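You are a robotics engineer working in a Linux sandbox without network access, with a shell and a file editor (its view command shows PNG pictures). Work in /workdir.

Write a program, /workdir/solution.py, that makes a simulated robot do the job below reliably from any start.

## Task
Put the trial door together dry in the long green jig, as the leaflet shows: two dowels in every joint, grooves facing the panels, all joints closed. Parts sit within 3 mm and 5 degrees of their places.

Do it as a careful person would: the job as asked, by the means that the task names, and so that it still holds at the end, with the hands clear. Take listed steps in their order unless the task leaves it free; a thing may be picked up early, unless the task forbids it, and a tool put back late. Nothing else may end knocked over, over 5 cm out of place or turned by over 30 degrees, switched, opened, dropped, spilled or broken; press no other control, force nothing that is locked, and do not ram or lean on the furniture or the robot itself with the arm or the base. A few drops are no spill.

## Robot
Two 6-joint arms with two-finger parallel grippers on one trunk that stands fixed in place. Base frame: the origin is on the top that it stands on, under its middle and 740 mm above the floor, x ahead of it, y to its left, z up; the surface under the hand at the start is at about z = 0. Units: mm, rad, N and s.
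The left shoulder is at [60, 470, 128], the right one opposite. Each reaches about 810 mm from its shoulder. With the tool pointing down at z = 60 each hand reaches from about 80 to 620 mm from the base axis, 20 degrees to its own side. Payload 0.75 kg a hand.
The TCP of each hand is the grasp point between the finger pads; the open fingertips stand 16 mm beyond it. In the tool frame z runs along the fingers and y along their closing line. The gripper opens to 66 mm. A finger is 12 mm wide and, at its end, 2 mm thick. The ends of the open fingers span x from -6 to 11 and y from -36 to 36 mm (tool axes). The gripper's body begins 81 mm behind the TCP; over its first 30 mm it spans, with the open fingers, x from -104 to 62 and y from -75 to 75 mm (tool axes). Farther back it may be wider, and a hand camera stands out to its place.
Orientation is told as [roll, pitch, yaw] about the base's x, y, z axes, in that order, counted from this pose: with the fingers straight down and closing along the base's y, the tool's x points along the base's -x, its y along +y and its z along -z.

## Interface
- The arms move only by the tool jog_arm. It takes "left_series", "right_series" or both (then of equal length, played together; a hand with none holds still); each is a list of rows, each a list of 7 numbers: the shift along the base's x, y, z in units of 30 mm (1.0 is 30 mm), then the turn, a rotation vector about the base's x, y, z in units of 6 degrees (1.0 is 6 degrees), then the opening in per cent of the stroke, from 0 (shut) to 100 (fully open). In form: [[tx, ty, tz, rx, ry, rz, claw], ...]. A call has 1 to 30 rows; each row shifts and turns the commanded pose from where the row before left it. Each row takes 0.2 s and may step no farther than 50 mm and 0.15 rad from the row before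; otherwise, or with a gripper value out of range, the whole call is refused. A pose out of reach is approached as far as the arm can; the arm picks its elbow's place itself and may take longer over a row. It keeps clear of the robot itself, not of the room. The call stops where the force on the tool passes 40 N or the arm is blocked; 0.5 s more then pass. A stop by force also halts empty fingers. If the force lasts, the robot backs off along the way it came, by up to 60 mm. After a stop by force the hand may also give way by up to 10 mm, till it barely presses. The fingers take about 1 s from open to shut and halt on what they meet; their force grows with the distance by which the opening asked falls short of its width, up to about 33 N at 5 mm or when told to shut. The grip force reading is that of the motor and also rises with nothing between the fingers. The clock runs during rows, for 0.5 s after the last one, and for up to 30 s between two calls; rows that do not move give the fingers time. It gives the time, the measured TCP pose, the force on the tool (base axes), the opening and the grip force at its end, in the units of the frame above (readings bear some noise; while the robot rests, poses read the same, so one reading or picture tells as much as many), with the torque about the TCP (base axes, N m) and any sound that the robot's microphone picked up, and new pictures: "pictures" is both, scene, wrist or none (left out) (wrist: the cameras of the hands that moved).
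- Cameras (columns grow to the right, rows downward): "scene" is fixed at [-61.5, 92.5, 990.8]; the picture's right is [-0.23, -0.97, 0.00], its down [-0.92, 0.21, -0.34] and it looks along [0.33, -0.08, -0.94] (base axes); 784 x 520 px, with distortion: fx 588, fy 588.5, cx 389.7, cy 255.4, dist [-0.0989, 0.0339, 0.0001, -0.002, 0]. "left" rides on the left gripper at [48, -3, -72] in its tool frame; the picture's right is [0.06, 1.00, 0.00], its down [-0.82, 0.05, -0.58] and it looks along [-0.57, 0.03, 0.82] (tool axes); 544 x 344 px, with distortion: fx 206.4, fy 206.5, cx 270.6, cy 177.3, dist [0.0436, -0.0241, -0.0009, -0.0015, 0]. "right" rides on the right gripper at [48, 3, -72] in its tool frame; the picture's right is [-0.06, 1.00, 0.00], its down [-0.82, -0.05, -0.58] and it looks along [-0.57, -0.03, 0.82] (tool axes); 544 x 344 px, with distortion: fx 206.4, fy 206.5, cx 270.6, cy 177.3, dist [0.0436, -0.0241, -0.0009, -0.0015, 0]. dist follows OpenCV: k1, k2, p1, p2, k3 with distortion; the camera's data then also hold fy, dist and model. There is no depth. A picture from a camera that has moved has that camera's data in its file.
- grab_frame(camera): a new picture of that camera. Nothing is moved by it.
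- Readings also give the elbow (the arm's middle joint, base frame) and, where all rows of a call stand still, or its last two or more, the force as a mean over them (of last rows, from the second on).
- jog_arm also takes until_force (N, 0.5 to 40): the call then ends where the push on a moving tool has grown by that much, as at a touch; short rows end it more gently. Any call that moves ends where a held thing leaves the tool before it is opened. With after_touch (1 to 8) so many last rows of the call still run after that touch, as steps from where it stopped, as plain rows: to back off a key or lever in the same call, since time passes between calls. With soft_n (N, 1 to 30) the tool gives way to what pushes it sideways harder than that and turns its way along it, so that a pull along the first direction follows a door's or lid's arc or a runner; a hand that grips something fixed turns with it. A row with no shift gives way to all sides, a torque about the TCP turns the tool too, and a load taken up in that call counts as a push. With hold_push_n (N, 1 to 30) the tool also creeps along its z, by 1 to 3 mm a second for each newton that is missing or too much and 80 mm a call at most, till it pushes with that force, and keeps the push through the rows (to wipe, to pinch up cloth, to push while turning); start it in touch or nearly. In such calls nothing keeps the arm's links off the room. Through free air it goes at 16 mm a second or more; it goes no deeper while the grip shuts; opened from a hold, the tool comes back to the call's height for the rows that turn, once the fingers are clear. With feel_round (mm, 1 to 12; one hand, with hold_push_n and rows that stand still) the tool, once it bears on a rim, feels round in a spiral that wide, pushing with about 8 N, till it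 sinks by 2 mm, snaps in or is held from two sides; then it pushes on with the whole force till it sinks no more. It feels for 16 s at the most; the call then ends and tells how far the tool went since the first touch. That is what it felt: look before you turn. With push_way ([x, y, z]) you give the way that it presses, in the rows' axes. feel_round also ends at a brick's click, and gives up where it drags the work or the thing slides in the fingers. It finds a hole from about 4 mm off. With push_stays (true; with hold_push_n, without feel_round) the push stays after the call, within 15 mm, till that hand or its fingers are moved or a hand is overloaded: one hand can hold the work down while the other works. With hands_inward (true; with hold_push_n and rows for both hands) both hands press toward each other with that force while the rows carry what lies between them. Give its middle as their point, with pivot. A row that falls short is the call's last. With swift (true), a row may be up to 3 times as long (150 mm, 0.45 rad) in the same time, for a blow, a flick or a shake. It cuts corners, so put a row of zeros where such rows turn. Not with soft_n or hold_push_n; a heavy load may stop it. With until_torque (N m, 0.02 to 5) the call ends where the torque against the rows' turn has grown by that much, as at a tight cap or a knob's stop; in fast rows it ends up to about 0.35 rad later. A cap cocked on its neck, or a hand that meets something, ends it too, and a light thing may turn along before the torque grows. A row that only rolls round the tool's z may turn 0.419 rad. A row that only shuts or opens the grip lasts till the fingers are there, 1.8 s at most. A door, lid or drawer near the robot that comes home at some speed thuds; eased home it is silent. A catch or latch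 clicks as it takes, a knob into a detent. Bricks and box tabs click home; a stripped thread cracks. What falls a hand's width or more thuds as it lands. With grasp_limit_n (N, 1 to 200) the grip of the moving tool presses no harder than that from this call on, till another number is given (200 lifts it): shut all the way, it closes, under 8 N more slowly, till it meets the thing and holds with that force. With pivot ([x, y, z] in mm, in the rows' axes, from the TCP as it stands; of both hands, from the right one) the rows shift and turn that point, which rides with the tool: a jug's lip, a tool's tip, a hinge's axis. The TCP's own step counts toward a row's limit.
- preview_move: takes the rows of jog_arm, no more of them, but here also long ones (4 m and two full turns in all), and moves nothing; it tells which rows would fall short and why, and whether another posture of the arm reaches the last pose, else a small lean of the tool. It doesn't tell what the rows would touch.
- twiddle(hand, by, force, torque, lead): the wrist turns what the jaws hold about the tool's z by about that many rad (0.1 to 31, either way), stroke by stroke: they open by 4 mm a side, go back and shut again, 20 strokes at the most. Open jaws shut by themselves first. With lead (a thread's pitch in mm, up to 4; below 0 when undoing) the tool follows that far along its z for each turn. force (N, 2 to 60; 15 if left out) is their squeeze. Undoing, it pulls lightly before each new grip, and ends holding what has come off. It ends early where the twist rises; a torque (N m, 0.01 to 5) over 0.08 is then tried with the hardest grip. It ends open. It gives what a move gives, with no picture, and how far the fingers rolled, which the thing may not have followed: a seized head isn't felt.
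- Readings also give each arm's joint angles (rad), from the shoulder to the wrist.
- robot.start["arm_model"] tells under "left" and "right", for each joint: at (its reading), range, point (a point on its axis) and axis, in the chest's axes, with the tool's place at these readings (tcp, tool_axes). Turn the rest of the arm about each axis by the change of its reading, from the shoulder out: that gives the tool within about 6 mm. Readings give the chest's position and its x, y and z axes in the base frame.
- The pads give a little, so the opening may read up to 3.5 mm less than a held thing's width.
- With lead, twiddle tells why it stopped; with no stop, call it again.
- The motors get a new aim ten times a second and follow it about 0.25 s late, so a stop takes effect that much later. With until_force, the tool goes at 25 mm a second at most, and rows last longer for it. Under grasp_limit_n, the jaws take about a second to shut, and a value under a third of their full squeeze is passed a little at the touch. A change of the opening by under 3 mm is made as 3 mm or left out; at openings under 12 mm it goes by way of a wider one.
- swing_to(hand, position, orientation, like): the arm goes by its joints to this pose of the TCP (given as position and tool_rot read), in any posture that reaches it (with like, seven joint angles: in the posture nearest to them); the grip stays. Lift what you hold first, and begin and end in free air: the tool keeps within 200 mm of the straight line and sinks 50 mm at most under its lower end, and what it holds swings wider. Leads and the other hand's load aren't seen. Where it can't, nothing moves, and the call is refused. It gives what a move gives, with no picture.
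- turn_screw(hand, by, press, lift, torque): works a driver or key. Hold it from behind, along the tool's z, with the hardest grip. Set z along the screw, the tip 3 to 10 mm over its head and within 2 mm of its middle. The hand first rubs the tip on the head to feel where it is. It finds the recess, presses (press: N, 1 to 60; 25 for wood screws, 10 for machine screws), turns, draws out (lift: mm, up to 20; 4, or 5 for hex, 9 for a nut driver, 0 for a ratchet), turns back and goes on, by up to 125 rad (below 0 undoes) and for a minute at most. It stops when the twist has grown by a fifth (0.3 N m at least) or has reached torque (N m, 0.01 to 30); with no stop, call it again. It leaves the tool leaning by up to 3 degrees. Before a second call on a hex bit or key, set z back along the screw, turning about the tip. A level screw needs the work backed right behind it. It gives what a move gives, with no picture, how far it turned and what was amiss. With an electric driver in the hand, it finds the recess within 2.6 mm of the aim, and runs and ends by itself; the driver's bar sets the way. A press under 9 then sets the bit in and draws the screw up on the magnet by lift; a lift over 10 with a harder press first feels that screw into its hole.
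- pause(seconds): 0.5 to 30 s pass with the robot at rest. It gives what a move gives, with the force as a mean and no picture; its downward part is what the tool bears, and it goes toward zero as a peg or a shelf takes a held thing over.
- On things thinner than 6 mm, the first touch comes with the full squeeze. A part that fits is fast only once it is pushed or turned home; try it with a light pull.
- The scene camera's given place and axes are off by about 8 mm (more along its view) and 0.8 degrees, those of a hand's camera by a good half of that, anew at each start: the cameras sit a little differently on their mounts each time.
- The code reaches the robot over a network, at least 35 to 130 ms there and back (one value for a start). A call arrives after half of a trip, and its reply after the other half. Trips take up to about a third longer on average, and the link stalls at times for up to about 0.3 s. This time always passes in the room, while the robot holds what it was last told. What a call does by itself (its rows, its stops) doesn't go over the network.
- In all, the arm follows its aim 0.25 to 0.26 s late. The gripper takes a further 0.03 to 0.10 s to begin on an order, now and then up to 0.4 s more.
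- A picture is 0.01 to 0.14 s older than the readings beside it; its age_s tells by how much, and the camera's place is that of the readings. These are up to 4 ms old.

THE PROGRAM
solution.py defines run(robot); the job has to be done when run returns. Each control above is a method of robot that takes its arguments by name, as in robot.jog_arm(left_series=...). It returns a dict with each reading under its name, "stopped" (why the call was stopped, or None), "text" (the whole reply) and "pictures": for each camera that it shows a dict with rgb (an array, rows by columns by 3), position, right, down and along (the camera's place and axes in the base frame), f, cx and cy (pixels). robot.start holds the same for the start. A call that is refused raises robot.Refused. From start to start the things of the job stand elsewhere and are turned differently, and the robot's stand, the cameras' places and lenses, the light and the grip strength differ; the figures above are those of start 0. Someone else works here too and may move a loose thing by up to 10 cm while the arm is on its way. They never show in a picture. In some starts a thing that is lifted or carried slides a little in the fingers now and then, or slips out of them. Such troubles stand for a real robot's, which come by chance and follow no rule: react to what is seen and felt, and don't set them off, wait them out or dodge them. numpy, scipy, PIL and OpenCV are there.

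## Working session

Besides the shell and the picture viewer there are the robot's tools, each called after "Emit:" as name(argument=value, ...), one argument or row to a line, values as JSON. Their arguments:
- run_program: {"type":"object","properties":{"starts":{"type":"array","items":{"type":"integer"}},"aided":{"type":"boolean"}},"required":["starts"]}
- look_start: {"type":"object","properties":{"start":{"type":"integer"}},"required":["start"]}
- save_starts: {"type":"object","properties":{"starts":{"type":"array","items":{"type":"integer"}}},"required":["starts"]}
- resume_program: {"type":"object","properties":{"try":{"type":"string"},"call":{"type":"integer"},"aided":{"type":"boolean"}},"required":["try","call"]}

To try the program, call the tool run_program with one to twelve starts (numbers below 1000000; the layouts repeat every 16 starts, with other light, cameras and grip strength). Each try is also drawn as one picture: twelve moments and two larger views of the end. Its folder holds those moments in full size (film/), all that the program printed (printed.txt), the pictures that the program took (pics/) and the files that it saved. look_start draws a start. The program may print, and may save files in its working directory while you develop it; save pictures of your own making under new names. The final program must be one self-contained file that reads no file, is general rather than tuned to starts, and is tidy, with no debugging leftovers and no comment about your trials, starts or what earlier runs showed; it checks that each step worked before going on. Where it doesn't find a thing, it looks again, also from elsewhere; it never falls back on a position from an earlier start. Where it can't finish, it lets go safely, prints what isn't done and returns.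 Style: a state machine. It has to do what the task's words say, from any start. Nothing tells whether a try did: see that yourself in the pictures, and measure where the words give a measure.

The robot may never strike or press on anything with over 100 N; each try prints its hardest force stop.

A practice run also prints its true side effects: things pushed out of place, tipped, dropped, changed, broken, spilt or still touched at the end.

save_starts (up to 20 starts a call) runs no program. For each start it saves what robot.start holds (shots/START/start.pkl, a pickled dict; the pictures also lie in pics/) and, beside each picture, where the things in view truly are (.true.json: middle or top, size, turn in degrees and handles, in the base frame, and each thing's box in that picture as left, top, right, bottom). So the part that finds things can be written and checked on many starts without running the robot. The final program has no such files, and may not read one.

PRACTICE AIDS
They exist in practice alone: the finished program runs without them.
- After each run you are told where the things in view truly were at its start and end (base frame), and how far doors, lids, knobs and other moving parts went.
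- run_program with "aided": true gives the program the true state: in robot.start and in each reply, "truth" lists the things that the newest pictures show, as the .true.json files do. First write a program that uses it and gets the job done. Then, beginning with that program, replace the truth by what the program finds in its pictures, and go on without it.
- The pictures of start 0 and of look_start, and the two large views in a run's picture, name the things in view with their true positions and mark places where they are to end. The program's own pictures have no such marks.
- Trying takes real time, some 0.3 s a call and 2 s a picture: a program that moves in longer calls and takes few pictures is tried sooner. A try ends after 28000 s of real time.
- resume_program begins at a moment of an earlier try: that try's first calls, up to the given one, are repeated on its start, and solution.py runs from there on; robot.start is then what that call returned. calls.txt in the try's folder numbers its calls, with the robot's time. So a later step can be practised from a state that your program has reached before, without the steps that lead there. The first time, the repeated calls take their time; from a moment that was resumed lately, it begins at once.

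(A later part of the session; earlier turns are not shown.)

```bash
cd /workdir && sed -n 1,420p src/f_job.py
```

```text
# ----------------------------------------------------------------------------------- the job

HOME = {"left": pose((350, 460, 300), pointing(-45)), "right": pose((340, -540, 300), pointing(60))}
SLIDE_HEIGHT = {STILE: 27.0, MUNTIN: 27.0, PANEL: 36.0}  # at which a part passes over the dowels to its neighbour
APPROACH = 13.0  # the gap up to which a part is carried before it is aimed by sight

# How far a part is likely to shift and turn, in its own axes: in the fingers between two looks, and off its seat.
HELD_PLAY = np.array([0.003, 0.12, 0.2, 0.003, 1e-4, 1e-4])
SEATED_PLAY = {LOWER_RAIL: (0.2, 0.5, 0.05, 1e-4, 1e-4, 3e-4), DOWEL: (0.1, 0.1, 0.5, 0.01, 0.01, 1e-4),
               STILE: (0.15, 0.15, 0.25, 0.005, 0.008, 0.004), MUNTIN: (0.15, 0.15, 0.25, 0.005, 0.008, 0.004),
               PANEL: (0.3, 1, 0.4, 0.003, 0.008, 0.003), UPPER_RAIL: (1.2, 0.6, 0.8, 0.004, 0.008, 0.004)}

# The state that mends it when a state goes wrong, and how often a state is entered for one piece at the most.
REMEDIES = {"take_stock": "survey", "choose": "search", "reach": "search", "grasp": "let_go", "hoist": "carry",
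            "slide": "back_off", "poise": "back_off", "lower": "lift", "push": "lift",
            "press": "revisit", "check": "regrip", "regrip": "let_go", "straighten": "let_go"}
PATIENCE = {"poise": 30, "lower": 30, "lift": 30, "check": 14}

# Where the left hand looks round from, counted from the jig's middle, with heading and tilt.  The right mirrors it.
OUTLOOKS = (((-40, 170, 260), 0, 0), ((60, 290, 290), -90, 0), ((-10, 170, 270), 50, 0), ((-80, 130, 140), 0, 20),
            ((-30, 150, 120), -70, 0), ((0, 170, 200), -90, 30), ((110, 190, 260), -20, 0))


class Piece:
    """A place in the door: what goes there, on which piece it sits and where, and which hand puts it there."""

    def __init__(self, name, shape, hand, support, seat, sideways=0):
        self.name, self.shape, self.hand, self.support, self.seat = name, shape, hand, support, seat
        self.sideways = sideways  # it is slid in from its own +y (1) or -y (-1), so that groove and panel meet
        self.body = self.grip = None
        self.entry = {LOWER_RAIL: JIG_TOP - JIG_FLOOR, PANEL: GROOVE_DEEP, UPPER_RAIL: DOWEL_LONG - UPRIGHT_BORE,
                      DOWEL: support and support.shape.size[2] - seat[2, 3]}.get(shape, DOWEL_LONG - RAIL_BORE)


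def next_aim(misses, spread):
    """The offset from its seat at which a part is likeliest to enter, after it has not at these."""
    offsets = np.mgrid[-16:17, -16:17, -8:9].reshape(3, -1).T * np.divide(spread, 4)
    odds = (1 + norm(offsets / spread, axis=1) ** 2 / 3) ** -2.5
    for miss in misses:
        odds *= 1 - 0.85 * np.exp(-norm(offsets - miss, axis=1) ** 2 / 1.5)
    return offsets[odds.argmax()]


def leaflet(jig, first_side):
    """The pieces in the leaflet's order.  Uprights and panels, whose order is free, begin on the given side."""
    rail = Piece("bottom rail", LOWER_RAIL, "left", jig, pose(JIG_FLOOR * Z))
    groove = RAIL_HIGH - GROOVE_DEEP
    filling = [Piece("right stile", STILE, "left", rail, pose((0, JOINTS[2], RAIL_HIGH))),
               Piece("right panel", PANEL, "right", rail, pose((0, JOINTS[2] / 2, groove))),
               Piece("muntin", MUNTIN, "left", rail, pose((0, JOINTS[1], RAIL_HIGH))),
               Piece("left panel", PANEL, "right", rail, pose((0, JOINTS[0] / 2, groove))),
               Piece("left stile", STILE, "left", rail, pose((0, JOINTS[0], RAIL_HIGH)) @ HALF_TURN)]
    lower, upper = [], []
    for upright, hand in zip(filling[::-2], ("left", "left", "right")):
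        for y in sorted(HOLES, reverse=hand == "right"):
            bore = pose(upright.seat[:3, 3] + y * Y)
            lower.append(Piece("dowel under the " + upright.name, DOWEL, hand, rail, raised(bore, -RAIL_BORE)))
            upper.append(Piece("dowel in the " + upright.name, DOWEL, hand, upright,
                               inv(upright.seat) @ raised(bore, UPRIGHT_LONG - UPRIGHT_BORE)))
    top = Piece("top rail", UPPER_RAIL, "right", rail, pose((RAIL_HIGH + UPRIGHT_LONG) * Z))
    filling = filling[::-SIDE[first_side]]
    for piece in filling[1:]:
        piece.sideways = -SIDE[first_side] * round(piece.seat[1, 1])
    return [rail, *lower, *filling, *upper, top]


class Job:
    """The state machine.  Each state is a method that returns the name of the next one."""

    def __init__(self, robot):
        self.rig = Rig(robot)
        self.world = self.rig.world
        self.state, self.trouble, self.visits = "survey", None, Counter()
        self.todo, self.done, self.misses, self.pictures, self.watched = [], [], [], [], {}
        self.jig = self.rack = self.piece = self.part = self.hand = None

    def run(self):
        while self.state:
            self.visits[self.state] += 1
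            if self.visits[self.state] > PATIENCE.get(self.state, 7):
                self.state = "give_up"
            if self.state != 'take_stock': save(self, '%s %s t=%.0f' % (self.state, self.piece and self.piece.name, self.rig.reply['time_s']))
            try:
                self.state = getattr(self, self.state)()
            except (Trouble, self.rig.robot.Refused) as trouble:
                log('TROUBLE', self.state, trouble)
                lost = self.holding() and not self.pinched()
                self.state, self.trouble = "let_go" if lost else REMEDIES.get(self.state, self.state), str(trouble)

    # -- looking

    def outlooks(self, hand):
        """The poses to look round from; each time that they are used again they differ."""
        middle, side = self.world.place(self.jig)[:3, 3] * (1, 1, 0), SIDE[hand]
        again = (0, 1, -1)[(self.visits["survey"] + self.visits["search"] - 1) % 3]
        return [pose(middle + np.multiply(place, (1, side, 1)) + 15 * again * X, pointing((heading + 10 * again) * side, tilt))
                for place, heading, tilt in OUTLOOKS]

    def look(self, cameras, seated=()):
        """Takes pictures, and fits the jig, the rack and these seated bodies to them."""
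        pictures = [self.rig.picture(camera) for camera in cameras]
        shares = [agreement(self.world, pictures, body) for body in (self.jig, self.rack)]
        shares += [self.refit(pictures, body) for body in seated]
        log('  look', np.round(shares, 2))
        return pictures

    def refit(self, pictures, body):
        """Fits a seated body, which may have been pushed a little.  Tells the share of its outline that is found."""
        spread, steady = np.divide(SEATED_PLAY[body.shape], 4), body.shape in (LOWER_RAIL, DOWEL)
        if body is not self.part and not steady:
            spread *= (1, 1, 0, 1, 1, 0.3) if body.shape is PANEL else (1, 0, 0, 0.1, 1, 0.1)
        return track(self.world, pictures, body, spread, steady=steady)

    def watch(self, hand, target, other_poses):
        """Puts a hand's camera where it sees a point from the front, out of the other arm's way."""
        world, side = self.world, SIDE[hand]
        space = Space(self.rig, hand, other_poses=[world.tool(OTHER[hand]), *other_poses], opening=66.0)
        last, there = self.watched.get(hand, (np.inf, None))
        if norm(target - last) < 30 and span(world.tool(hand), there) < 15 and space.room(there) > 10:
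            return
        views = product((180, 210, 250, 300, 360), (45, 33, 57, 22, 70, 12), (72, 60, 82, 48), (12, 34))
        for distance, swing, slant, dip in sorted(views, key=lambda v: v[0] + 2 * abs(v[1] - 45) + 2 * abs(v[2] - 72)):
            heading = (swing - 90) * side
            sight, axes = pointing(heading, slant)[:, 2] * distance, pointing(heading, slant - dip)
            T = pose(target - sight - axes @ world.mount[hand].value[:3, 3], axes)
            if space.room(T, 5) > 20 and world.cast(target - sight, sight[None])[0][0] > 1 - 45 / distance:
                log('  watch', hand, distance, swing, slant, dip)
                self.rig.arms[hand].opening, self.watched[hand] = 66.0, (target, T)
                return self.rig.travel(hand, T)
        raise Trouble("there is no place to watch from")

    def make_way(self, hand, poses):
        """Sends the other arm home if it is in the way of these poses."""
        other = OTHER[hand]
        if Space(self.rig, other, floor=0.0, ignore=self.world.bodies, other_poses=poses).room(self.world.tool(other)) < 15:
            self.rig.travel(other, HOME[other])

    # -- the piece in hand

    def seat(self, piece=None):
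        piece = piece or self.piece
        return self.world.place(piece.support.body) @ piece.seat

    def hover(self, gap):
        """The part's pose at a gap from where it first meets the door."""
        side = self.piece.sideways
        if not side:
            return self.seat() @ pose((self.piece.entry + gap) * Z)
        aside = pose((0, side * (gap + 4), SLIDE_HEIGHT[self.piece.shape] + 2))
        return self.seat() @ aside @ turn(-3.5 * DEG * side * X, self.lip())

    def poised(self):
        """The pose from which the shoulder alone lowers the part to where it is likeliest to enter the door."""
        piece, way = self.piece, self.rig.effects(self.hand, self.in_tool())[:, 1]
        gap = np.clip(self.height() - piece.entry, 4, 5.5)
        sunk = 3.5 if (piece.shape, piece.support.shape) == (DOWEL, LOWER_RAIL) else 0.5
        half = piece.shape.size[1] / 2
        x, y, ends = next_aim(self.misses, (1, 1, half / 250))
        aim = shifted(self.seat(), np.array([x, y, piece.entry - sunk, 0, 0, ends / half]))
        return shifted(aim, way / way[2] * (gap + sunk))

    def lip(self):
        """The point of the part that first meets the door."""
        return -self.piece.sideways * self.piece.shape.size[1] / 2 * Y

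    def in_tool(self, point=(0, 0, 0)):
        return apply(self.part.place.value, point)

    def pinch(self):
        """The point of the part that lies between the fingers."""
        return apply(inv(self.world.place(self.part)) @ self.world.tool(self.hand), FINGERTIP - 4 * Z) * (0, 1, 1)

    def neighbours(self):
        """The seated bodies round the present piece's place, from the bottom up."""
        piece = self.piece
        return [p.body for p in self.done if p is not piece and (p.shape, piece.shape) != (DOWEL, DOWEL)
                and abs((inv(self.seat()) @ self.seat(p))[1, 3]) < (p.shape.size[1] + piece.shape.size[1]) / 2 + 20]

    def miss(self, goal, point=(0, 0, 0)):
        """By how much a point of the part, and its axes, are off a pose, in the jig's axes."""
        off = difference(self.world.place(self.part) @ pose(point), goal @ pose(point))
        return (off.reshape(2, 3) @ self.world.place(self.jig)[:3, :3]).ravel()

    def height(self):
        return self.miss(self.seat())[2]

    def plumb(self):
        """The part's pose if it stood as high as it does in a door that is plumb."""
        support = self.piece.support
        return raised(self.seat(support) @ self.piece.seat if support.support else self.seat(), self.height())

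    def lean(self):
        return self.miss(self.plumb(), self.piece.shape.size[2] * Z)[0]

    def holding(self):
        return self.part is not None and self.part.bearer == self.hand

    def pinched(self):
        return abs(self.rig.width(self.hand) - self.piece.shape.size[0] + 1) < 2.2

    def tool_for(self, place):
        return place @ inv(self.part.place.value)

    def look_at_door(self):
        """Fits the seated part and its neighbours, from both hands."""
        share = self.refit(self.look([OTHER[self.hand], self.hand], self.neighbours()), self.part)
        log('  look door', round(share, 2)); save(self)
        return share

    def look_at_load(self, slack=1.0, alone=False):
        """Fits the held part, which may have slid in the fingers."""
        if not self.pinched():
            raise Trouble("the part has left the hand")
        pictures = self.look([self.hand]) if alone else self.look([OTHER[self.hand], self.hand], self.neighbours())
        share = track(self.world, pictures, self.part, slack * HELD_PLAY, self.pinch())
        log('  look load', round(share, 2)); save(self)
        if self.piece.shape is UPPER_RAIL: log('  tops', [apply(self.world.place(p.body) - self.seat(p), UPRIGHT_LONG * Z) for p in self.done if p.shape in (STILE, MUNTIN)])

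    def nudge(self, goal, point, limits):
        """Moves the part unseen till it should be within limits of a pose."""
        for attempt in range(8):
            if (np.abs(self.miss(goal(), point)) < np.multiply(limits, 1 + 0.06 * attempt)).all():
                return
            self.rig.nudge(self.hand, self.tool_for(goal()), self.in_tool(point), limits)
            log('   nudge', fd(self.miss(goal(), point)))

    def settle(self, goal, point, leeway):
        """Moves the part till it is seen near a pose, which is reckoned anew after each look."""
        _, long, high = self.piece.shape.size
        limits = np.r_[leeway, 1.5, np.minimum((min(3 / long, 2.5 / high), 2.5 / high, 1.1 / long), 0.025)]
        for attempt in range(5):
            self.nudge(goal, point, limits)
            self.look_at_load()
            log('  align', fd(self.miss(goal(), point)))
            if (np.abs(self.miss(goal(), point)) < limits * (1.2 + 0.15 * attempt)).all():
                return
        if norm(self.miss(goal(), point)[:2]) > 2.5:
            raise Trouble("the part cannot be brought into line")

    def bring(self, goal, point, leeway):
        """Moves the empty hand straight to a pose, till a point of it is within so much of its place."""
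        self.rig.go(self.hand, goal, step=7)
        for _ in range(5):
            if (np.abs(apply(goal, point) - apply(self.world.tool(self.hand), point)) < leeway).all():
                return
            self.rig.nudge(self.hand, goal, point, (*leeway, 0.025, 0.025, 0.025))

    def close_on(self, place):
        """Grips the part, taking it to be at this place."""
        rig, world, hand = self.rig, self.world, self.hand
        self.bring(place @ self.piece.grip, FINGERTIP, (0.8, 0.8, 1))
        rig.jaws(hand, 0.0)
        log('  width', rig.width(hand), rig.reply[hand + '_gripper_force'])
        if not self.pinched():
            raise Trouble("the fingers did not close on the part")
        held, pinch = inv(world.tool(hand)) @ world.place(self.part), self.pinch()
        held = turn(np.cross(held[:3, 0], Y * np.sign(held[1, 0])), apply(held, pinch)) @ held
        held[1, 3] -= apply(held, pinch)[1]
        world.put(self.part, hand, held, (0.3, 0.4, 0.4, 0.01, 0.01, 0.008), pinch)

    def grip_top(self):
        """Closes the fingers on the seated part's top, where it would be if the part stood plumb."""
        top = self.piece.shape.size[2] * Z
        axes = self.attend(top)
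        place = self.plumb()
        self.piece.grip = inv(place) @ pose(apply(place, top - 12 * Z), axes) @ pose(-FINGERTIP)
        self.rig.jaws(self.hand, min(self.piece.shape.size[0] + 20 + 2 * abs(self.lean()), 66))
        self.rig.go(self.hand, raised(place @ self.piece.grip, 20), step=10)
        self.close_on(place)

    def choose_grip(self, hand, sources):
        """One of the part's poses, and a pose of the tool in its axes that suits it there and at its seat."""
        shape, side = self.piece.shape, SIDE[hand]
        places = self.hover(APPROACH), raised(self.seat(), 9 * (shape in (STILE, MUNTIN)))
        space = Space(self.rig, hand, 5.0, [self.part], [HOME[OTHER[hand]]], shape.size[0] + 16)
        facing = HALF_TURN if self.seat()[0, 0] < 0 else np.eye(4)
        depths = {DOWEL: (11,), LOWER_RAIL: (13,)}.get(shape, (20, 16, 12))
        offsets = [y for y in (0, 5, -5, 15, 30, 40, 46) if abs(y) < max(shape.size[1] / 2 - 12, 1)]
        best, least = (None, None), np.inf
        for depth, offset, tilt in product(depths, offsets, range(0, 63, 3)):
            cost = tilt + abs(offset) - depth
            grip = facing @ pose((0, offset * side, shape.size[2] - depth), pointing(-90 * side, tilt)) @ pose(-FINGERTIP)
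            if cost >= least or (shape.distance(apply(grip, HAND_BALLS[:, :3])) < HAND_BALLS[:, 3] + 3).any():
                continue
            cost += 2 * max(48 - inverse(hand, places[0] @ grip)[2] / DEG, 0)
            later = min(space.room(place @ grip, 7) for place in places)
            for source in sources:
                room = min(later, *(space.room(raised(source @ grip, up), 4) for up in (0, 25, 50)))
                if room > -1 and cost + 4 * max(5 - room, 0) < least:
                    best, least = (source, grip), cost + 4 * max(5 - room, 0)
                    log('  grip', hand, depth, offset, tilt, round(room, 1), round(inverse(hand, places[0] @ grip)[2] / DEG))
        return best

    # -- states

    def survey(self):
        """Finds the jig and the rack, and learns the arms' errors while the hands look round."""
        rig, world = self.rig, self.world
        for hand in SIDE:
            if world.tool(hand)[2, 3] < 280:
                rig.play({hand: [raised(rig.arms[hand].aim, up) for up in (20, 40, 60)]})
            rig.swing(hand, inverse(hand, HOME[hand]))
        pictures, world.bodies = [rig.picture(camera) for camera in ("scene", *SIDE)], []
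        for shape in (JIG, RACK):
            if not find_standing(world, pictures[:self.visits["survey"]], [shape], 1, (10, 30, 3, 0.003, 0.003, 0.05)):
                raise Trouble("the jig or the dowel rack is not seen")
        self.jig, self.rack = fixed = list(world.bodies)
        for body in fixed:
            if world.place(body)[0, 0] < 0:
                world.turn_about(body)
        place, self.rack.shape = world.place(self.jig), FULL_RACK
        world.put(self.rack, self.jig, inv(place) @ world.place(self.rack), (2, 10, 2, 0.003, 0.003, 0.01))
        world.put(self.jig, None, place, (18, 18, 2, 0.003, 0.003, 0.02))
        for outlooks in zip(*map(self.outlooks, SIDE)):
            rig.follow({hand: rig.line(hand, [outlook]) for hand, outlook in zip(SIDE, outlooks)})
            pictures += [rig.picture(hand) for hand in SIDE]
        for views in (pictures[3::2], pictures[4::2]):
            world.see_fingers(views[0])
            score = calibrate(world, [world.mask(view) for view in views], fixed)
            log('calibrated', round(score, 2))
            if score < 0.55:
                raise Trouble("a hand's camera does not find the jig")
        eye = world.scene.value[:3, 3]
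        sights = [unit(T[:3, 3] - eye) for T in (place, world.place(self.jig))]
        world.scene.value = turn(np.cross(*sights), eye) @ world.scene.value
        world.fade(world.scene, 0.0, np.diag(np.square([8, 8, 14, 0.012, 0.012, 0.012])))
        self.pictures = [world.mask(picture) for picture in pictures if picture.told[2, 3] > 300]

        def shift_rack(count):  # the row of dowels also fits a place or two along
            self.rack.place.value = self.rack.place.value @ pose(count * RACK_PITCH * Y)
            return agreement(world, self.pictures[1:], self.rack, need=np.inf), count

        shift = world.best_of(shift_rack, range(-2, 3))
        score = calibrate(world, pictures[:1], fixed)
        log('rack', shift, 'scene', round(score, 2))
        rig.take(rig.reply)
        return "take_stock"

    def take_stock(self):
        """Finds the parts, and tells the rails apart by their bores and the uprights by their grooves."""
        rig, world, pictures = self.rig, self.world, self.pictures
        rails = find_standing(world, pictures, [UPPER_RAIL, LOWER_RAIL], 2)
        uprights = find_standing(world, pictures, [ANY_UPRIGHT], 3)
        panels = find_standing(world, pictures, [PANEL], 2)
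        if len(rails + uprights + panels) < 7:
            raise Trouble("not all parts are seen")
        floor = RAIL_HIGH - GROOVE_DEEP
        bores = [min(shade(world, pictures, rail, [(0, y + d, floor) for d in HOLES], 8 * Y) for y in JOINTS)
                 for rail in rails]
        rails[int(np.argmin(bores))].shape = LOWER_RAIL
        rig.take(rig.reply)
        top = np.mean([apply(world.place(body), UPRIGHT_LONG * Z) for body in uprights], 0)
        for place, heading, tilt in (((0, -45, 50), 60, 0), ((0, 10, 50), -90, 25)):
            rig.travel("left", pose(top + place, pointing(heading, tilt)))
            pictures.append(rig.picture("left"))
            world.observe(pictures[-1], self.jig)
        world.bodies = [body for body in world.bodies if body not in uprights]
        uprights = find_standing(world, pictures, [ANY_UPRIGHT], 3)
        if len(uprights) < 3:
            raise Trouble("not all uprights are seen")
        ends = np.array([[shade(world, pictures, body, [(0, y, UPRIGHT_LONG - z) for z in range(10, 100, 10)], 4.5 * X)
                          for y in (WIDE / 2, -WIDE / 2)] for body in uprights])
        log('bores', np.round(bores, 2), 'ends', np.round(ends, 2).tolist())
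        for body, (ahead, behind) in zip(uprights, ends):
            body.shape = MUNTIN if max(ahead, behind) == ends.max(1).min() else STILE
            if behind < ahead:
                world.turn_about(body)
        rig.take(rig.reply)
        log('jig', fmt(world.place(self.jig)), [world.errors[h][0].value / DEG for h in SIDE])
        log('\n'.join('%s %s' % (b.shape.size, fmt(inv(world.place(self.jig)) @ world.place(b))) for b in world.bodies[1:]))
        self.rack.shape, self.pictures = RACK, []
        for y, *_ in FULL_RACK.pegs:
            world.add(DOWEL, pose((0, y, RACK_FLOOR)), (0.2, 0.2, 0.3, 0.005, 0.005, 1e-4), self.rack)
        jig = Piece("jig", JIG, None, None, np.eye(4))
        jig.body = self.jig
        self.visits, self.todo = Counter(), leaflet(jig, "left" if world.place(self.jig)[1, 3] > 25 else "right")
        return "choose"

    def choose(self):
        """Picks the next piece, a part for it, and the way to grip that part."""
        world = self.world
        if not self.todo:
            return "finish"
        self.piece = piece = self.todo[0]
        self.part, self.hand = piece.body, piece.hand
        if piece.body:
            return "revisit"
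        spare = [b for b in world.bodies if b.shape is piece.shape and b.bearer in (None, self.rack)]
        if not spare:
            return "search"
        self.part = max(spare, key=lambda b: world.place(b)[:3, 1] @ self.seat()[:3, 1] if piece.shape is STILE else
                        world.place(b)[1, 3] * (SIDE[piece.hand] if piece.shape is DOWEL else 1))
        source = world.place(self.part)
        sources = [source] + [source @ HALF_TURN] * (piece.shape is not STILE)
        for hand in (piece.hand, OTHER[piece.hand]):
            source, piece.grip = self.choose_grip(hand, sources)
            if source is not None:
                if source is not sources[0]:
                    world.turn_about(self.part)
                self.hand = piece.hand = hand
                return "reach"
        raise Trouble("there is no way to grip the part")

    def reach(self):
        """Brings the open hand over the part and looks at it from close by."""
        rig, world, hand, part, grip = self.rig, self.world, self.hand, self.part, self.piece.grip
        self.make_way(hand, [raised(world.place(part) @ grip, up) for up in (0, 60)] + [self.hover(APPROACH) @ grip])
        rig.arms[hand].opening = part.shape.size[0] + 16
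        rig.travel(hand, raised(world.place(part) @ grip, 45))
        play = {DOWEL: (0.01, 0.01, 0.01, 1e-4, 1e-4, 0), PANEL: (0.5, 0.3, 0.3, 0.001, 0.004, 0.004)}
        share = track(world, self.look([hand]), part, play.get(part.shape, (0.3, 0.3, 0.05, 3e-4, 0.001, 0.002)))
        log('  look part', round(share, 2)); save(self)
        if share < 0.55 and part.shape is not DOWEL:
            raise Trouble("the part is not where it was")
        return "grasp"

    def grasp(self):
        self.close_on(self.world.place(self.part))
        return "hoist"
```

```bash
cd /workdir && sed -n 420,720p src/f_job.py
```

```text
        return "hoist"

    def hoist(self):
        """Lifts the part straight out of its holder, and clear of the leaflet."""
        rig, hand = self.rig, self.hand
        start, space = self.world.tool(hand), Space(rig, hand)
        for up in range(55, 200, 15):
            if space.gaps(raised(start, up))[:len(FIXTURES)].min() > 10 or space.room(raised(start, up + 15)) < -100:
                break
        rig.go(hand, raised(start, 36), step=6)
        rig.go(hand, raised(start, up))
        self.look_at_load(2, alone=True)
        log('  held', up, fd(difference(self.piece.grip @ self.part.place.value, np.eye(4))))
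        return "carry"

    def carry(self):
        """Takes the part to the door, and the other hand to where it can watch."""
        poses = [self.tool_for(self.hover(APPROACH)), self.tool_for(self.seat())]
        self.make_way(self.hand, poses)
        self.rig.travel(self.hand, poses[0])
        self.rig.relax(self.hand)
        self.watch(OTHER[self.hand], apply(self.hover(0), self.lip() / 2), poses)
        self.look_at_load(2)
        log('  held', fd(difference(self.piece.grip @ self.part.place.value, np.eye(4))))
        return "slide" if self.piece.sideways else "poise"

    def slide(self):
        """Slides the part's lower end onto its neighbour; as the hand goes on, the upper end follows."""
        rig, hand, lip = self.rig, self.hand, self.lip()
        lifted, top = pose(SLIDE_HEIGHT[self.piece.shape] * Z), lip + 150 * Z

        def check_lip():
            self.look_at_load(3)
            log('  slid', fd(self.miss(self.seat() @ lifted, lip)), fd(self.miss(self.seat() @ lifted, top))[:2], rig.force(hand))
            if self.miss(self.seat(), lip)[:3] @ self.seat()[:3, 1] * self.piece.sideways > 2:
                raise Trouble("the panel does not find the groove")

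        self.settle(lambda: self.hover(5), lip, (0.9, 1.5))
        path = rig.line(hand, [self.tool_for(self.hover(-9))], step=0.25)
        rig.sweep(hand, path, self.in_tool(lip), (min(2.2 + self.visits["slide"], 5.5), 0), pace=0.5)
        log('  slid blind', fd(self.miss(self.seat() @ lifted, lip)), rig.force(hand))
        check_lip()
        goal = self.seat() @ lifted @ turn(0.6 * X * rotvec(inv(self.seat()) @ self.world.place(self.part)), top)
        rig.sweep(hand, rig.line(hand, [self.tool_for(goal @ pose(unit(lip)))], step=0.7), self.in_tool(top), (1, 0))
        check_lip()
        if self.piece.shape is not PANEL:
            return "poise"
        path = rig.line(hand, [self.tool_for(raised(self.seat(), GROOVE_DEEP + 5))], step=1.5)
        rig.sweep(hand, path, self.in_tool())
        return "poise"

    def poise(self):
        """Aims the part at its seat."""
        leeways = {LOWER_RAIL: (0.8, 0.8), UPPER_RAIL: (0.4, 0.6), PANEL: (0.9, 2.0), DOWEL: (0.4, 0.4)}
        self.settle(self.poised, 0 * Z, leeways.get(self.piece.shape, (0.5, 0.5)))
        return "lower"

    def lower(self):
        """Lowers the part onto the door, and bears on it and rocks it there to make it enter."""
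        rig, hand, piece = self.rig, self.hand, self.piece
        rig.sweep(hand, rig.sink(hand, self.in_tool(), self.height() - piece.entry + 3), self.in_tool())
        log('  lower', fd(self.miss(self.seat())), rig.force(hand))
        self.misses.append(self.miss(self.seat())[[0, 1, 5]] * (1, 1, piece.shape.size[1] / 2))
        for sway, force in ((0, 6), (1.2, 4.5)):
            rig.sweep(hand, rig.sink(hand, self.in_tool(), 0.5), self.in_tool(), (sway, sway), force)
            log('  lower', sway, fd(self.miss(self.seat())), rig.force(hand))
            if self.height() < piece.entry - 1.8:
                return "push"
        raise Trouble("the part does not enter")

    def push(self):
        """Pushes the part on till it sits or its dowels bite, and sees that it has not just slid in the fingers."""
        rig, hand, shape = self.rig, self.hand, self.piece.shape
        if shape is DOWEL:
            rig.sweep(hand, rig.sink(hand, FINGERTIP, 0.5), FINGERTIP, force=8)
        for _ in range({DOWEL: 0, LOWER_RAIL: 4}.get(shape, 1)):
            before = self.height()
            if before < 2:
                break
            path = rig.line(hand, [self.tool_for(raised(self.seat(), max(before - 4, 0)))], step=1)
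            rig.sweep(hand, path, FINGERTIP, (0, 1 if shape is PANEL else 2), 3 if shape is PANEL else 7)
            log('  pushed', fd(self.miss(self.seat())), fd(self.miss(self.seat(), self.pinch()))[:2], rig.force(hand))
            if self.height() > before - 1:
                break
        rig.relax(hand)
        if shape is not DOWEL:
            self.look_at_load(3)
            log('  seen', fd(self.miss(self.seat())))
            if not -3 < self.height() < self.piece.entry - 1:
                raise Trouble("the part does not enter")
        if shape in (STILE, MUNTIN, UPPER_RAIL):
            self.nudge(lambda: raised(self.seat(), self.height()), self.pinch(), (1, 1, 3, 0.05, 0.05, 0.05))
        return "release"

    def release(self):
        rig, world, hand, piece = self.rig, self.world, self.hand, self.piece
        height, spread = max(self.height(), 0), np.array(SEATED_PLAY[piece.shape])
        rig.jaws(hand, piece.shape.size[0] + 14)
        if piece.shape is not DOWEL:
            spread[2:5] += 2, 0.005, 0.003
        world.put(self.part, piece.support.body, raised(piece.seat, height), spread)
        piece.body = self.part
        rig.go(hand, raised(world.tool(hand), 20 if piece.shape is DOWEL else 34), step=10)
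        return "press" if (piece.shape, piece.support.shape) == (DOWEL, LOWER_RAIL) else "check"

    def press(self):
        """Presses the part home with the fingertips; the top rail is walked down by its ends in turn."""
        shape, steps = self.piece.shape, [(0, 0)]
        if shape is UPPER_RAIL:
            heights = [height for height in (10, 7.5, 4, 0, 0) if height < max(self.height() - 1, 1)]
            steps = zip(cycle(JOINTS[::-2]), heights)
        for y, height in steps:
            top = np.array([0, y, shape.size[2]])
            self.bear_on(top, self.touch(top), height)
        return "check"

    def attend(self, spot):
        """Brings the hand that reaches it most steeply over a point of the seated part.  Tells the tool's axes."""
        rig, shape = self.rig, self.piece.shape
        top = apply(raised(self.seat(), self.height() + 4), spot)
        ways = product(range(0, 60, 3), [self.hand] if shape is DOWEL else SIDE)
        for tilt, hand in sorted(ways, key=lambda way: way[0] + 10 * (way[1] != self.hand)):
            goal = pose(top, pointing(-90 * SIDE[hand], tilt)) @ pose(-FINGERTIP)
            if inverse(hand, goal)[2] > 50 * DEG:
                break
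        self.hand = hand
        if span(self.world.tool(hand), goal) > 45:
            poses = [raised(goal, up) for up in (20, -25)]
            self.make_way(hand, poses)
            rig.arms[hand].opening = shape.size[0] + 20
            rig.travel(hand, poses[0])
            self.watch(OTHER[hand], top - shape.size[2] / 2 * Z, poses)
            self.look_at_door()
        return goal[:3, :3]

    def touch(self, spot):
        """Sets the fingertips on a point of the part.  Tells their point of touch."""
        rig, world, shape, axes = self.rig, self.world, self.piece.shape, self.attend(spot)
        top = apply(raised(self.seat(), self.height()) if shape is DOWEL else world.place(self.part), spot)
        hand, tip = self.hand, FINGERTIP + X * min(-30 * axes[2, 0], 3.5 if shape is DOWEL else 5)
        rig.jaws(hand, 7.0 if shape.size[0] == THICK else 0.0)
        way = rig.effects(hand, tip)[:3, 1]
        self.bring(pose(top + 4 * way / way[2], axes) @ pose(-tip), tip, (0.6, 0.8 if shape is DOWEL else 1.5, 1.5))
        rig.sweep(hand, rig.sink(hand, tip, (apply(world.tool(hand), tip) - top)[2]), tip)
        peek(self)
        return tip

    def bear_on(self, spot, tip, wanted):
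        """Presses harder and harder till a point of the part is down to a height, or sinks no more near its seat.

        The fingertips sway so that the dowels do not jam, and steer so that the door stays plumb.
        """
        rig, world, hand, shape = self.rig, self.world, self.hand, self.piece.shape
        lean = self.miss(self.seat(), spot)[:2] * (shape is not DOWEL)
        aim = np.append(apply(world.tool(hand), tip)[:2] - lean, apply(self.seat(), spot)[2])
        off, drift, force, home = apply(world.tool(hand), tip) - aim, np.zeros(2), 10, False
        hardest = min(22 + 3 * self.visits["press"], 30) + 6 * (shape is UPPER_RAIL)
        sway = {DOWEL: (0.8 * (self.piece.support.shape is LOWER_RAIL), 1.1), UPPER_RAIL: (0, 2.5)}.get(shape, (0, 1.6))
        for _ in range(12):
            before = off[2]
            path = [rig.steer(hand, tip, np.append(-np.clip(0.6 * off[:2], -1.5, 1.5) - drift, -0.5))]
            rig.sweep(hand, path, tip, sway, force)
            off = apply(world.tool(hand), tip) - aim
            drift = np.clip(drift + 0.2 * (off[:2] - lean), -2, 2)
            lean = lean - np.clip(0.6 * lean, -1.5, 1.5)
            log('  press', hand, round(tip[0], 1), spot[1], force, off, rig.force(hand)); peek(self)
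            home = off[2] < wanted + 0.8 if wanted else before - 0.4 < off[2] < 3 and force > 15
            if home or off[2] < -3.5:
                break
            force = min(force + (4 if force < 18 else 3) * (off[2] > before - 4 or off[2] < 3), hardest)
        if off[2] > -3.5:
            rig.sweep(hand, [rig.steer(hand, tip, np.append(-np.clip(0.6 * off[:2], -1.5, 1.5), 0))], tip, force=5)
            sunk = self.miss(self.seat(), spot)[2] - max(off[2] - 0.5, 0) * (not home or wanted > 0)
            change = turn(-X * sunk / (2 * spot[1]), -spot * Y) if spot[1] else pose(-sunk * Z)
            self.part.place.value = self.part.place.value @ change
        rig.relax(hand)
        log('  left at', apply(world.tool(hand), tip) - aim)
        rig.sweep(hand, rig.sink(hand, tip, -8), tip)
        rig.go(hand, raised(world.tool(hand), 12 + max(before - off[2], 0) * (off[2] < -3.5)), step=8)
        if off[2] < -3.5:
            raise Trouble("the fingers found nothing to press on")
        if not home:
            raise Trouble("the part does not go home")

    def revisit(self):
        """Brings both hands back to a piece that is already in the door."""
        self.attend(self.piece.shape.size[2] * Z)
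        return "check"

    def check(self):
        """Measures how the part sits, and ticks the piece off if it is home and plumb."""
        piece, shape = self.piece, self.piece.shape
        in_rail = (shape, piece.support.shape) == (DOWEL, LOWER_RAIL)
        share = 1 if in_rail else self.look_at_door()
        off = self.miss(self.seat(), shape.size[2] * Z)
        log('  RESULT', piece.name, fd(off), round(share, 2), round(self.lean(), 1))
        if (share < 0.4 and shape is not DOWEL) or off[2] < -3.5:
            raise Trouble("the part is not seen in its place")
        if abs(self.lean()) > 8:
            self.trouble = "the door has tipped in the jig"
            return "straighten"
        if off[2] + abs(off[3]) * shape.size[1] / 2 > (3 if shape is PANEL else 1.8):
            self.trouble = "the part is not home"
            if shape in (LOWER_RAIL, PANEL) or (in_rail and abs(off[2] - 10.3) < 1.3):
                raise Trouble(self.trouble)
            return "press"
        if shape in (STILE, MUNTIN, UPPER_RAIL) and max(abs(off[:2])) > 1.5 + 0.5 * self.visits["press"]:
            self.trouble = "the part leans"
            return "press"
        self.done.append(self.todo.pop(0))
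        self.visits, self.misses = Counter(), []
        rail = self.done[0]
        rail.seat[1, 3] = rail.body.place.value[1, 3]
        for seated in self.done:
            self.world.put(seated.body, seated.support.body, seated.seat.copy(), SEATED_PLAY[seated.shape])
        return "choose"

    def straighten(self):
        """Rights a door that has tipped in the jig, by shutting the fingers where its top belongs."""
        self.grip_top()
        return "release"

    # -- states that mend

    def lift(self):
        """Lifts the part just off the door, to be aimed anew."""
        self.rig.relax(self.hand)
        self.rig.go(self.hand, raised(self.world.tool(self.hand), self.piece.entry + 6 - self.height()), step=3)
        self.look_at_load(3)
        return "back_off" if self.visits["lift"] % 8 == 0 else "poise"

    def back_off(self):
        """Takes the part off the door the way it came."""
        tool, goal = self.world.tool(self.hand), self.tool_for(self.hover(APPROACH))
        self.rig.go(self.hand, raised(tool, goal[2, 3] - tool[2, 3]), goal, step=4)
        return "carry"

    def regrip(self):
        """Takes hold again of a part that sits amiss."""
        self.grip_top()
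        return "lift"

    def let_go(self):
        """Opens the hand and draws it back."""
        rig, world, hand, piece = self.rig, self.world, self.hand, self.piece
        if piece.body and self.holding():
            return "release"
        rig.jaws(hand, piece.shape.size[0] + 20)
        rig.go(hand, raised(world.tool(hand), 90 if piece.body and piece.shape is UPPER_RAIL else 45), step=10)
        return "revisit" if piece.body else "search"

    def search(self):
        """Looks for the part anew, from more and more places."""
        rig, world, pictures = self.rig, self.world, []
        if self.part in world.bodies:
            world.bodies.remove(self.part)
        self.part = self.piece.body = None
        for outlooks in ((0, 1), (2, 6)):
            for hand in SIDE:
                for T in [self.outlooks(hand)[k] for k in outlooks] + [HOME[hand]]:
                    if Space(rig, hand, opening=66.0).room(T) > 20:
                        rig.arms[hand].opening = 66.0
                        rig.travel(hand, T)
                        pictures.append(rig.picture(hand))
            pictures.append(rig.picture("scene"))
            found = find_standing(world, pictures, [self.piece.shape])
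            rig.take(rig.reply)
            if found:
                return "choose"
        raise Trouble("the part cannot be found")

    def give_up(self):
        print("Not done:", self.todo and self.todo[0].name, "-", self.trouble)

    def finish(self):
        for hand in SIDE:
            self.rig.travel(hand, HOME[hand])


def run(robot):
    Job(robot).run()
```

```bash
cd /workdir && cat src/e_motion.py && cat src/a_core.py
```

```text
# ------------------------------------------------------------------------------------ motion

class Trouble(Exception):
    """A step did not go as it should."""


# What stands fixed round the station, as poses and half sizes: the camera's post, the walls on the left
# and behind the bench, and the two leaflets as far forward as they may lean.
FIXTURES = [(pose((0, 0, 400)), (25, 25, 400)), (pose((300, 700, 400)), (900, 90, 900)),
            (pose((760, 0, 400)), (90, 1200, 900))]
FIXTURES += [(pose((465, y, 0), rot(Y * 31 * DEG)) @ pose((50, 0, 150)), (50, 290, 150)) for y in (40, -780)]
ROW_UNITS = np.repeat([30, 6 * DEG], 3)
LEVERS = np.array([450, 450, 350, 220, 220, 180])  # about how far the hand goes as each joint turns


def joint_line(start, end, step):
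    return list(np.linspace(start, end, int(norm((end - start) * LEVERS) / step) + 2)[1:])


class Space:
    """The room that an arm and its load have among the things and beside the other arm."""

    def __init__(self, rig, hand, floor=36.0, ignore=(), other_poses=(), opening=None):
        world, other = rig.world, OTHER[hand]
        self.hand, self.floor, self.opening = hand, floor, opening or max(rig.width(hand), rig.arms[hand].opening)
        boxes = FIXTURES + [(world.place(b) @ pose(b.shape.limits.mean(0)), b.shape.size / 2)
                            for b in world.bodies if b.bearer != hand and b not in ignore]
        self.frames, self.halves = inv([T for T, _ in boxes]), np.array([half for _, half in boxes])
        self.other = np.vstack([arm_balls(other, inverse(other, T), rig.width(other))
                                for T in other_poses or [world.tool(other)]])
        self.load = np.zeros((0, 4))
        for body in world.bodies:
            if body.bearer == hand:
                radius, (low, high) = body.shape.size[0] / 2, body.shape.limits
                grid = [np.linspace(a + radius, b - radius, 1 + int((b - a) / 18)) for a, b in zip(low, high)]
                centres = apply(body.place.value, np.stack(np.meshgrid(*grid), -1).reshape(-1, 3))
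                self.load = np.c_[centres, np.full(len(centres), radius)]

    def gaps(self, T, spare=0.0):
        """The arm's gap to each obstacle at a pose of the tool; the last is far below zero if it is out of reach."""
        q = inverse(self.hand, T)
        balls = np.vstack([arm_balls(self.hand, q, self.opening), np.c_[apply(T, self.load[:, :3]), self.load[:, 3]]])
        centres, radii = balls[:, :3], balls[:, 3]
        local = centres @ self.frames[:, :3, :3].transpose(0, 2, 1) + self.frames[:, None, :3, 3]
        things = box_distance(local, self.halves[:, None])
        arm = (cdist(centres, self.other[:, :3]) - self.other[:, 3]).min(1) - 10
        gaps = (np.vstack([things, arm, centres[:, 2] - self.floor]) - radii).min(1)
        return np.append(gaps, 1000 if comfortable(self.hand, q, spare) else -1000)

    def room(self, T, spare=0.0):
        return self.gaps(T, spare).min()

    def route(self, start, goal, margin=18.0):
        """Waypoints of a short way that keeps a margin, which may shrink toward what is near the way's ends."""
        random, ends = np.random.default_rng(0), [(T, self.gaps(T)) for T in (start, goal)]

        def free(q):
            T, wanted = forward(self.hand, q)[0], margin
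            for end, gaps in ends:
                way = span(T, end)
                wanted = np.minimum(wanted, np.r_[gaps[:-1] - 2 + 0.08 * way, gaps[-1] if way < 50 else margin])
            return np.allclose(inverse(self.hand, T), q) and (self.gaps(T) >= wanted).all()

        def grow(tree, aim):
            branch = min(tree, key=lambda path: norm((path[-1] - aim) * LEVERS))
            steps = list(takewhile(free, joint_line(branch[-1], aim, 12)))
            tree += [branch + steps[:count] for count in (len(steps) // 2, len(steps)) if count]
            return branch + steps

        roots = np.array([inverse(self.hand, T) for T in (start, goal)])
        trees, aim, paths = [[[root]] for root in roots], roots[1], [None, None]
        for attempt in range(1500):
            first = attempt % 2
            paths[first] = grow(trees[first], aim)
            paths[1 - first] = grow(trees[1 - first], paths[first][-1])
            if np.allclose(paths[0][-1], paths[1][-1]):
                break
            share = np.clip(random.uniform(-0.5, 1.5), 0, 1)
            aim = (1 - share, share) @ roots + random.normal(0, random.choice((25, 60, 150)), 6) / LEVERS
        else:
            raise Trouble("there is no free way")
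        way = paths[0] + paths[1][-2::-1]
        for _ in range(80 * bool(attempt)):
            a, b = sorted(random.choice(len(way), 2, replace=False))
            shortcut = joint_line(way[a], way[b], 12)
            if len(shortcut) < b - a and all(map(free, random.permutation(shortcut))):
                way[a + 1:b + 1] = shortcut
        return [forward(self.hand, q)[0] for q in way[:0:-2][::-1]]


class Arm:
    """The commanded state of an arm, and the dead band that friction gives each of its joints."""

    # The middle and the half width of the bands, and what each mm of lever of the hand's weight adds to them.
    MIDDLE = DEG * np.array([(0, 0.21, -0.04, 0.03, -0.07, 0), (0, -0.00344, -0.00084, -0.0054, -0.0031, 0)])
    HALF = DEG * np.array([(0.125, 0.16, 0.22, 0.155, 0.225, 0.12), (0, 0.0021, 0.00085, 0.0004, 0.0005, 0)])
    SCATTER = np.repeat([0.38, 0.13 * DEG], 3)  # of the pose that a call ends at
    GIVE = DEG / np.array([3000, 4000, 7000, 1800, 2800, 1000])  # of each joint, for a torque of 1 N mm

    def __init__(self, hand, reply):
        self.hand, self.aim, self.opening = hand, read_pose(reply, hand), 66.0

    def lead(self, q, ways):
        """By how much the command has to lead joints that move these ways, or that are to stay put."""
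        lever = -effects(self.hand, q, -100 * Z)[2]
        return self.MIDDLE[0] + self.MIDDLE[1] * lever + np.sign(ways) * (self.HALF[0] + self.HALF[1] * abs(lever))

    def commands(self, q, postures, strain):
        """Commanded poses that take the joints through postures and ease them to rest."""
        aims, ways = [self.aim], np.zeros(6)
        for count, posture in enumerate(postures, 1):
            change = posture - q
            moves = np.abs(change) > np.where(change * ways > 0, 0.0, 0.02 * DEG)
            q, ways = q + change * moves, np.where(moves, change, ways)
            command = q + self.lead(q, ways) + strain * min(count / 3, 1)
            aims += straight(aims[-1], forward(self.hand, command)[0], 31)
        almost = shifted(aims[-1], 0.07 * difference(aims[-2], aims[-1]))
        return [*aims[1:-1], almost, aims[-1], aims[-1], aims[-1]]

    def rows(self, aims):
        rows = []
        for aim in aims:
            step = np.round(difference(aim, self.aim) / ROW_UNITS, 3)
            rows.append([*map(float, step), float(np.clip(self.opening / 0.66, 0, 100))])
            self.aim = shifted(self.aim, step * ROW_UNITS)
        return rows


class Rig:
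    """The robot, moved in true poses: its errors, as far as the world knows them, are allowed for."""

    def __init__(self, robot):
        self.robot, self.reply = robot, robot.start
        self.arms = {h: Arm(h, self.reply) for h in SIDE}
        told = {name: Picture(name, data, self.reply).told for name, data in self.reply["pictures"].items()}
        self.world = World(told["scene"], {h: inv(read_pose(self.reply, h)) @ told[h] for h in SIDE},
                           {h: read_posture(self.reply, h) for h in SIDE})

    def take(self, reply):
        self.reply = reply
        for hand in SIDE:
            self.world.moved(hand, read_posture(reply, hand))

    def width(self, hand):
        return self.reply[hand + "_grip_width"]

    def force(self, hand):
        return np.array(self.reply.get(hand + "_mean force", self.reply[hand + "_ft_force"]))

    def picture(self, camera):
        data = self.robot.grab_frame(camera=camera)["pictures"][camera]
        return self.world.mask(Picture(camera, data, self.reply))

    def play(self, aims, **options):
        """Sends commanded poses, one for each row.  Tells whether the call was cut short."""
        count = max(map(len, aims.values()))
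        for first in range(0, count, 30):
            series = {h + "_series": self.arms[h].rows((a + a[-1:] * count)[first:min(first + 30, count)])
                      for h, a in aims.items()}
            self.take(self.robot.jog_arm(**series, **options))
            if self.reply["stopped"] or "out of reach" in self.reply["text"]:
                for hand in aims:
                    self.arms[hand].aim = read_pose(self.reply, hand)
                return True
        return False

    def swing(self, hand, command):
        """Gives the joints a command outright, which leaves the commanded pose exactly known."""
        aim = forward(hand, command)[0]
        angles = Rotation.from_matrix(aim[:3, :3] @ TOOL_DOWN).as_euler("xyz")
        self.take(self.robot.swing_to(hand=hand, position=aim[:3, 3].tolist(), orientation=angles.tolist(),
                                      like=np.insert(command, 2, 0).tolist()))
        self.arms[hand].aim = aim

    def relax(self, hand):
        """Lets an arm stay where it is without pushing."""
        q = self.world.q[hand]
        try:
            self.swing(hand, q + self.arms[hand].lead(q, 0))
        except self.robot.Refused:
            log('  RELAX REFUSED')
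            self.play({hand: self.arms[hand].commands(q, [q], 0.0)[0]})

    def follow(self, paths, strain=0.0):
        """Takes one arm or both through lists of joint readings; a strain of the joints makes it push."""
        if self.play({h: self.arms[h].commands(self.world.q[h], path, strain) for h, path in paths.items()}):
            for hand in paths:
                self.relax(hand)
            raise Trouble("a move was cut short")

    def line(self, hand, waypoints, step=24.0):
        """Joint readings along straight lines through true poses."""
        poses = [self.world.tool(hand)]
        for goal in waypoints:
            poses += straight(poses[-1], goal, step)
        return np.array([inverse(hand, T) - self.world.joint_error(hand) for T in poses[1:]])

    def go(self, hand, *waypoints, step=24.0):
        self.follow({hand: self.line(hand, waypoints, step)})

    def travel(self, hand, goal):
        """Goes to a pose by a way that is clear of everything known."""
        self.go(hand, *Space(self, hand).route(self.world.tool(hand), goal))

    def effects(self, hand, point):
        return effects(hand, self.world.q[hand] + self.world.joint_error(hand), point)

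    def nudge(self, hand, goal, point, limits):
        """A fine move by only those joints that are worth their scatter, judged at a point of the tool."""
        wanted = np.r_[difference(goal @ pose(point), self.world.tool(hand) @ pose(point)) / limits, np.zeros(6)]
        gains = np.r_[self.effects(hand, point) / np.reshape(limits, (6, 1)), np.eye(6) / (6 * DEG)]
        scatter = np.minimum(norm(inv(self.effects(hand, 0 * Z)) * Arm.SCATTER, axis=1), 0.2 * DEG)
        choices = []
        for used in list(product((0, 1), repeat=6))[1:]:
            change = np.linalg.lstsq(gains * used, wanted, rcond=1e-9)[0] * used
            left = np.abs(gains @ change - wanted)
            choices.append((norm(np.maximum(left, 8 * left - 4))**2 + norm(gains * used * scatter)**2, change))
        q, change = self.world.q[hand], min(choices, key=lambda choice: choice[0])[1]
        self.follow({hand: joint_line(q, q + change, 8)})

    def sink(self, hand, point, depth):
        """Joint readings that lower a point of the tool by the shoulder alone, so that it cannot stray."""
        q = self.world.q[hand]
        return joint_line(q, q - np.eye(6)[1] * depth / self.effects(hand, point)[2, 1], 3)

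    def steer(self, hand, point, shift):
        """Joint readings that shift a point of the tool a little by the shoulder and the wrist, which rub least."""
        joints = np.eye(6)[:, [1, 3, 4, 5]]
        return self.world.q[hand] + joints @ np.linalg.solve(self.effects(hand, point)[[0, 1, 2, 5]] @ joints, [*shift, 0])

    def sweep(self, hand, path, point, sway=(0, 0), force=0.0, pace=1.0, fade=6):
        """Follows a path in touch and bears down, while the wrist sways a point of the tool along x and y.

        The sway dies away over the last so many rows.
        """
        gains = self.effects(hand, point)
        path = [*path] + [path[-1]] * (max(26, fade + 6) - len(path) if any(sway) else 3 * bool(force))
        k = np.arange(1, len(path) + 1)[:, None]
        figure = np.sin(pace * k * (1.1, 0.75)) * np.minimum(np.minimum(k / 6, (k[::-1] - 1) / fade), 1) * sway
        path += np.pad(figure @ inv(gains[[0, 1, 5], 3:]).T[:2], ((0, 0), (3, 0)))
        self.follow({hand: path}, -gains[2] * Arm.GIVE * force)

    def jaws(self, hand, opening):
        self.arms[hand].opening = opening
        self.play({hand: [self.arms[hand].aim] * 3})
"""Dry assembly of the trial door: two rails, three uprights, two panels and twelve dowels.

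The shapes of the parts are known; their places are found in pictures.  One Kalman filter holds
the poses of all things together with the errors of the arms' joints and of the cameras' mounts,
and every picture refines it by the edges that it shows.  A state machine works down the leaflet.
Units are mm and rad.  Poses are 4 x 4 matrices in the base frame.
"""
from collections import Counter
from itertools import cycle, product, takewhile

import cv2
import numpy as np
from numpy.linalg import inv, norm
from scipy.spatial.distance import cdist
from scipy.spatial.transform import Rotation

# ---------------------------------------------------------------------------------- geometry

X, Y, Z = np.eye(3)
DEG = np.pi / 180


def rot(vector):
    return cv2.Rodrigues(np.asarray(vector, float))[0]


def rotvec(matrix):
    return Rotation.from_matrix(matrix[:3, :3]).as_rotvec()


def pose(position=(0, 0, 0), rotation=np.eye(3)):
    T = np.eye(4)
    T[:3, :3], T[:3, 3] = rotation, position
    return T


def turn(vector, about=(0, 0, 0)):
    return pose(about - rot(vector) @ about, rot(vector))


def apply(T, points):
    return points @ T[:3, :3].T + T[:3, 3]


def adjoint(T):
    """Takes a small shift and turn from T's own axes into those that T is given in."""
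    A = np.kron(np.eye(2), T[:3, :3])
    A[:3, 3:] = np.cross(T[:3, 3], T[:3, :3].T).T
    return A


def difference(goal, now):
    """The shift and the turn, in base axes, that lead from one pose to another."""
    return np.r_[goal[:3, 3] - now[:3, 3], rotvec(goal[:3, :3] @ now[:3, :3].T)]


def span(a, b):
    """How far apart two poses are, a turn being counted by the way that the wrist goes."""
    cosine = ((a[:3, :3] * b[:3, :3]).sum() - 1) / 2
    return max(norm(a[:3, 3] - b[:3, 3]), 220 * np.arccos(np.clip(cosine, -1, 1)))


def shifted(T, d):
    """The pose that has this difference from another."""
    return pose(T[:3, 3] + d[:3], rot(d[3:]) @ T[:3, :3])


def straight(start, goal, step):
    """Poses along the straight way to a goal, at most a step apart."""
    count = int(span(goal, start) / step) + 1
    return [shifted(start, difference(goal, start) * (k + 1) / count) for k in range(count)]


def unit(v):
    return v / (norm(v, axis=-1, keepdims=True) + 1e-12)


def box_distance(points, half):
    """How far points lie outside a box round the origin; below zero inside it."""
    outside = np.abs(points) - half
    return norm(np.maximum(outside, 0), axis=-1) + np.minimum(outside.max(-1), 0)


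def raised(T, height):
    return pose(height * Z) @ T


HALF_TURN = turn(Z * np.pi)

# -------------------------------------------------------------------------------- kinematics

SIDE = {"left": 1, "right": -1}
OTHER = {"left": "right", "right": "left"}
TOOL_DOWN = np.diag([-1.0, 1.0, -1.0])
UPPER_ARM, FOREARM, HAND = np.array([60.0, 0, 300]), 300.0, 199.7


def shoulder(hand):
    return np.array([60.0, 470 * SIDE[hand], 128])


def forward(hand, q):
    """The tool's pose, and for each of the six joints the twist of its axis (as columns)."""
    roll = -SIDE[hand] * Z
    links = (0 * Z, UPPER_ARM, FOREARM * Z, 0 * Z, 0 * Z, HAND * Z)
    point, R, points, axes = shoulder(hand), np.eye(3), [], []
    for axis, angle, link in zip((roll, Y, Y, roll, Y, roll), q, links):
        points.append(point)
        axes.append(R @ axis)
        R = R @ rot(axis * angle)
        point = point + R @ link
    return pose(point, R), np.c_[np.cross(points, axes), axes].T


def effects(hand, q, point):
    """The shift of a point that rides with the tool, and the turn, that each joint gives (as columns)."""
    tool, axes = forward(hand, q)
    return adjoint(pose(-apply(tool, point))) @ axes


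def inverse(hand, T):
    """Joint angles for a tool pose, elbow up; the arm is stretched toward what it cannot reach."""
    sign, upper = -SIDE[hand], norm(UPPER_ARM)
    wrist = T[:3, 3] - HAND * T[:3, 2] - shoulder(hand)
    bend = np.arccos(np.clip((wrist @ wrist - upper**2 - FOREARM**2) / (2 * upper * FOREARM), -1, 1))
    waist = np.arctan2(wrist[1], wrist[0])
    lean = np.arctan2(norm(wrist[:2]), wrist[2])
    lean -= np.arctan2(FOREARM * np.sin(bend), upper + FOREARM * np.cos(bend))
    crank = np.arctan2(UPPER_ARM[0], UPPER_ARM[2])
    R = (rot(Z * waist) @ rot(Y * (lean + bend))).T @ T[:3, :3]
    return np.array([sign * waist, lean - crank, bend + crank, sign * np.arctan2(R[1, 2], R[0, 2]),
                     np.arccos(np.clip(R[2, 2], -1, 1)), sign * np.arctan2(R[2, 1], -R[2, 0])])


def elbow(hand, q):
    return shoulder(hand) + rot(-SIDE[hand] * Z * q[0]) @ rot(Y * q[1]) @ UPPER_ARM


def comfortable(hand, q, spare=0.0):
    """Whether a posture has so many degrees of travel to spare, and its elbow keeps off the wall on the left."""
    low, high = np.array([(26, -120, 15, -165), (150, 120, 121, 165)])
    within = (q[2:] / DEG > low + spare) & (q[2:] / DEG < high - spare)
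    return within.all() and elbow(hand, q)[1] < 502


def read_pose(reply, hand):
    tilt = Rotation.from_euler("xyz", reply[hand + "_tool_rot"]).as_matrix()
    return pose(reply[hand + "_position"], tilt @ TOOL_DOWN)


def read_posture(reply, hand):
    """The joint readings, refined by the finer reading of the tool's pose."""
    q = np.delete(reply[hand + "_joint angles"], 2)
    weight = np.repeat([1 / 150, 2.0], 3)
    J, off = effects(hand, q, 0 * Z) * weight[:, None], difference(read_pose(reply, hand), forward(hand, q)[0])
    return q + np.linalg.solve(J.T @ J + np.eye(6), J.T @ (weight * off))


def pointing(heading, tilt=0.0):
    """The tool's axes when its camera looks toward a heading and the fingers are tilted that way too."""
    return rot(Z * heading * DEG) @ rot(-Y * tilt * DEG) @ TOOL_DOWN
```

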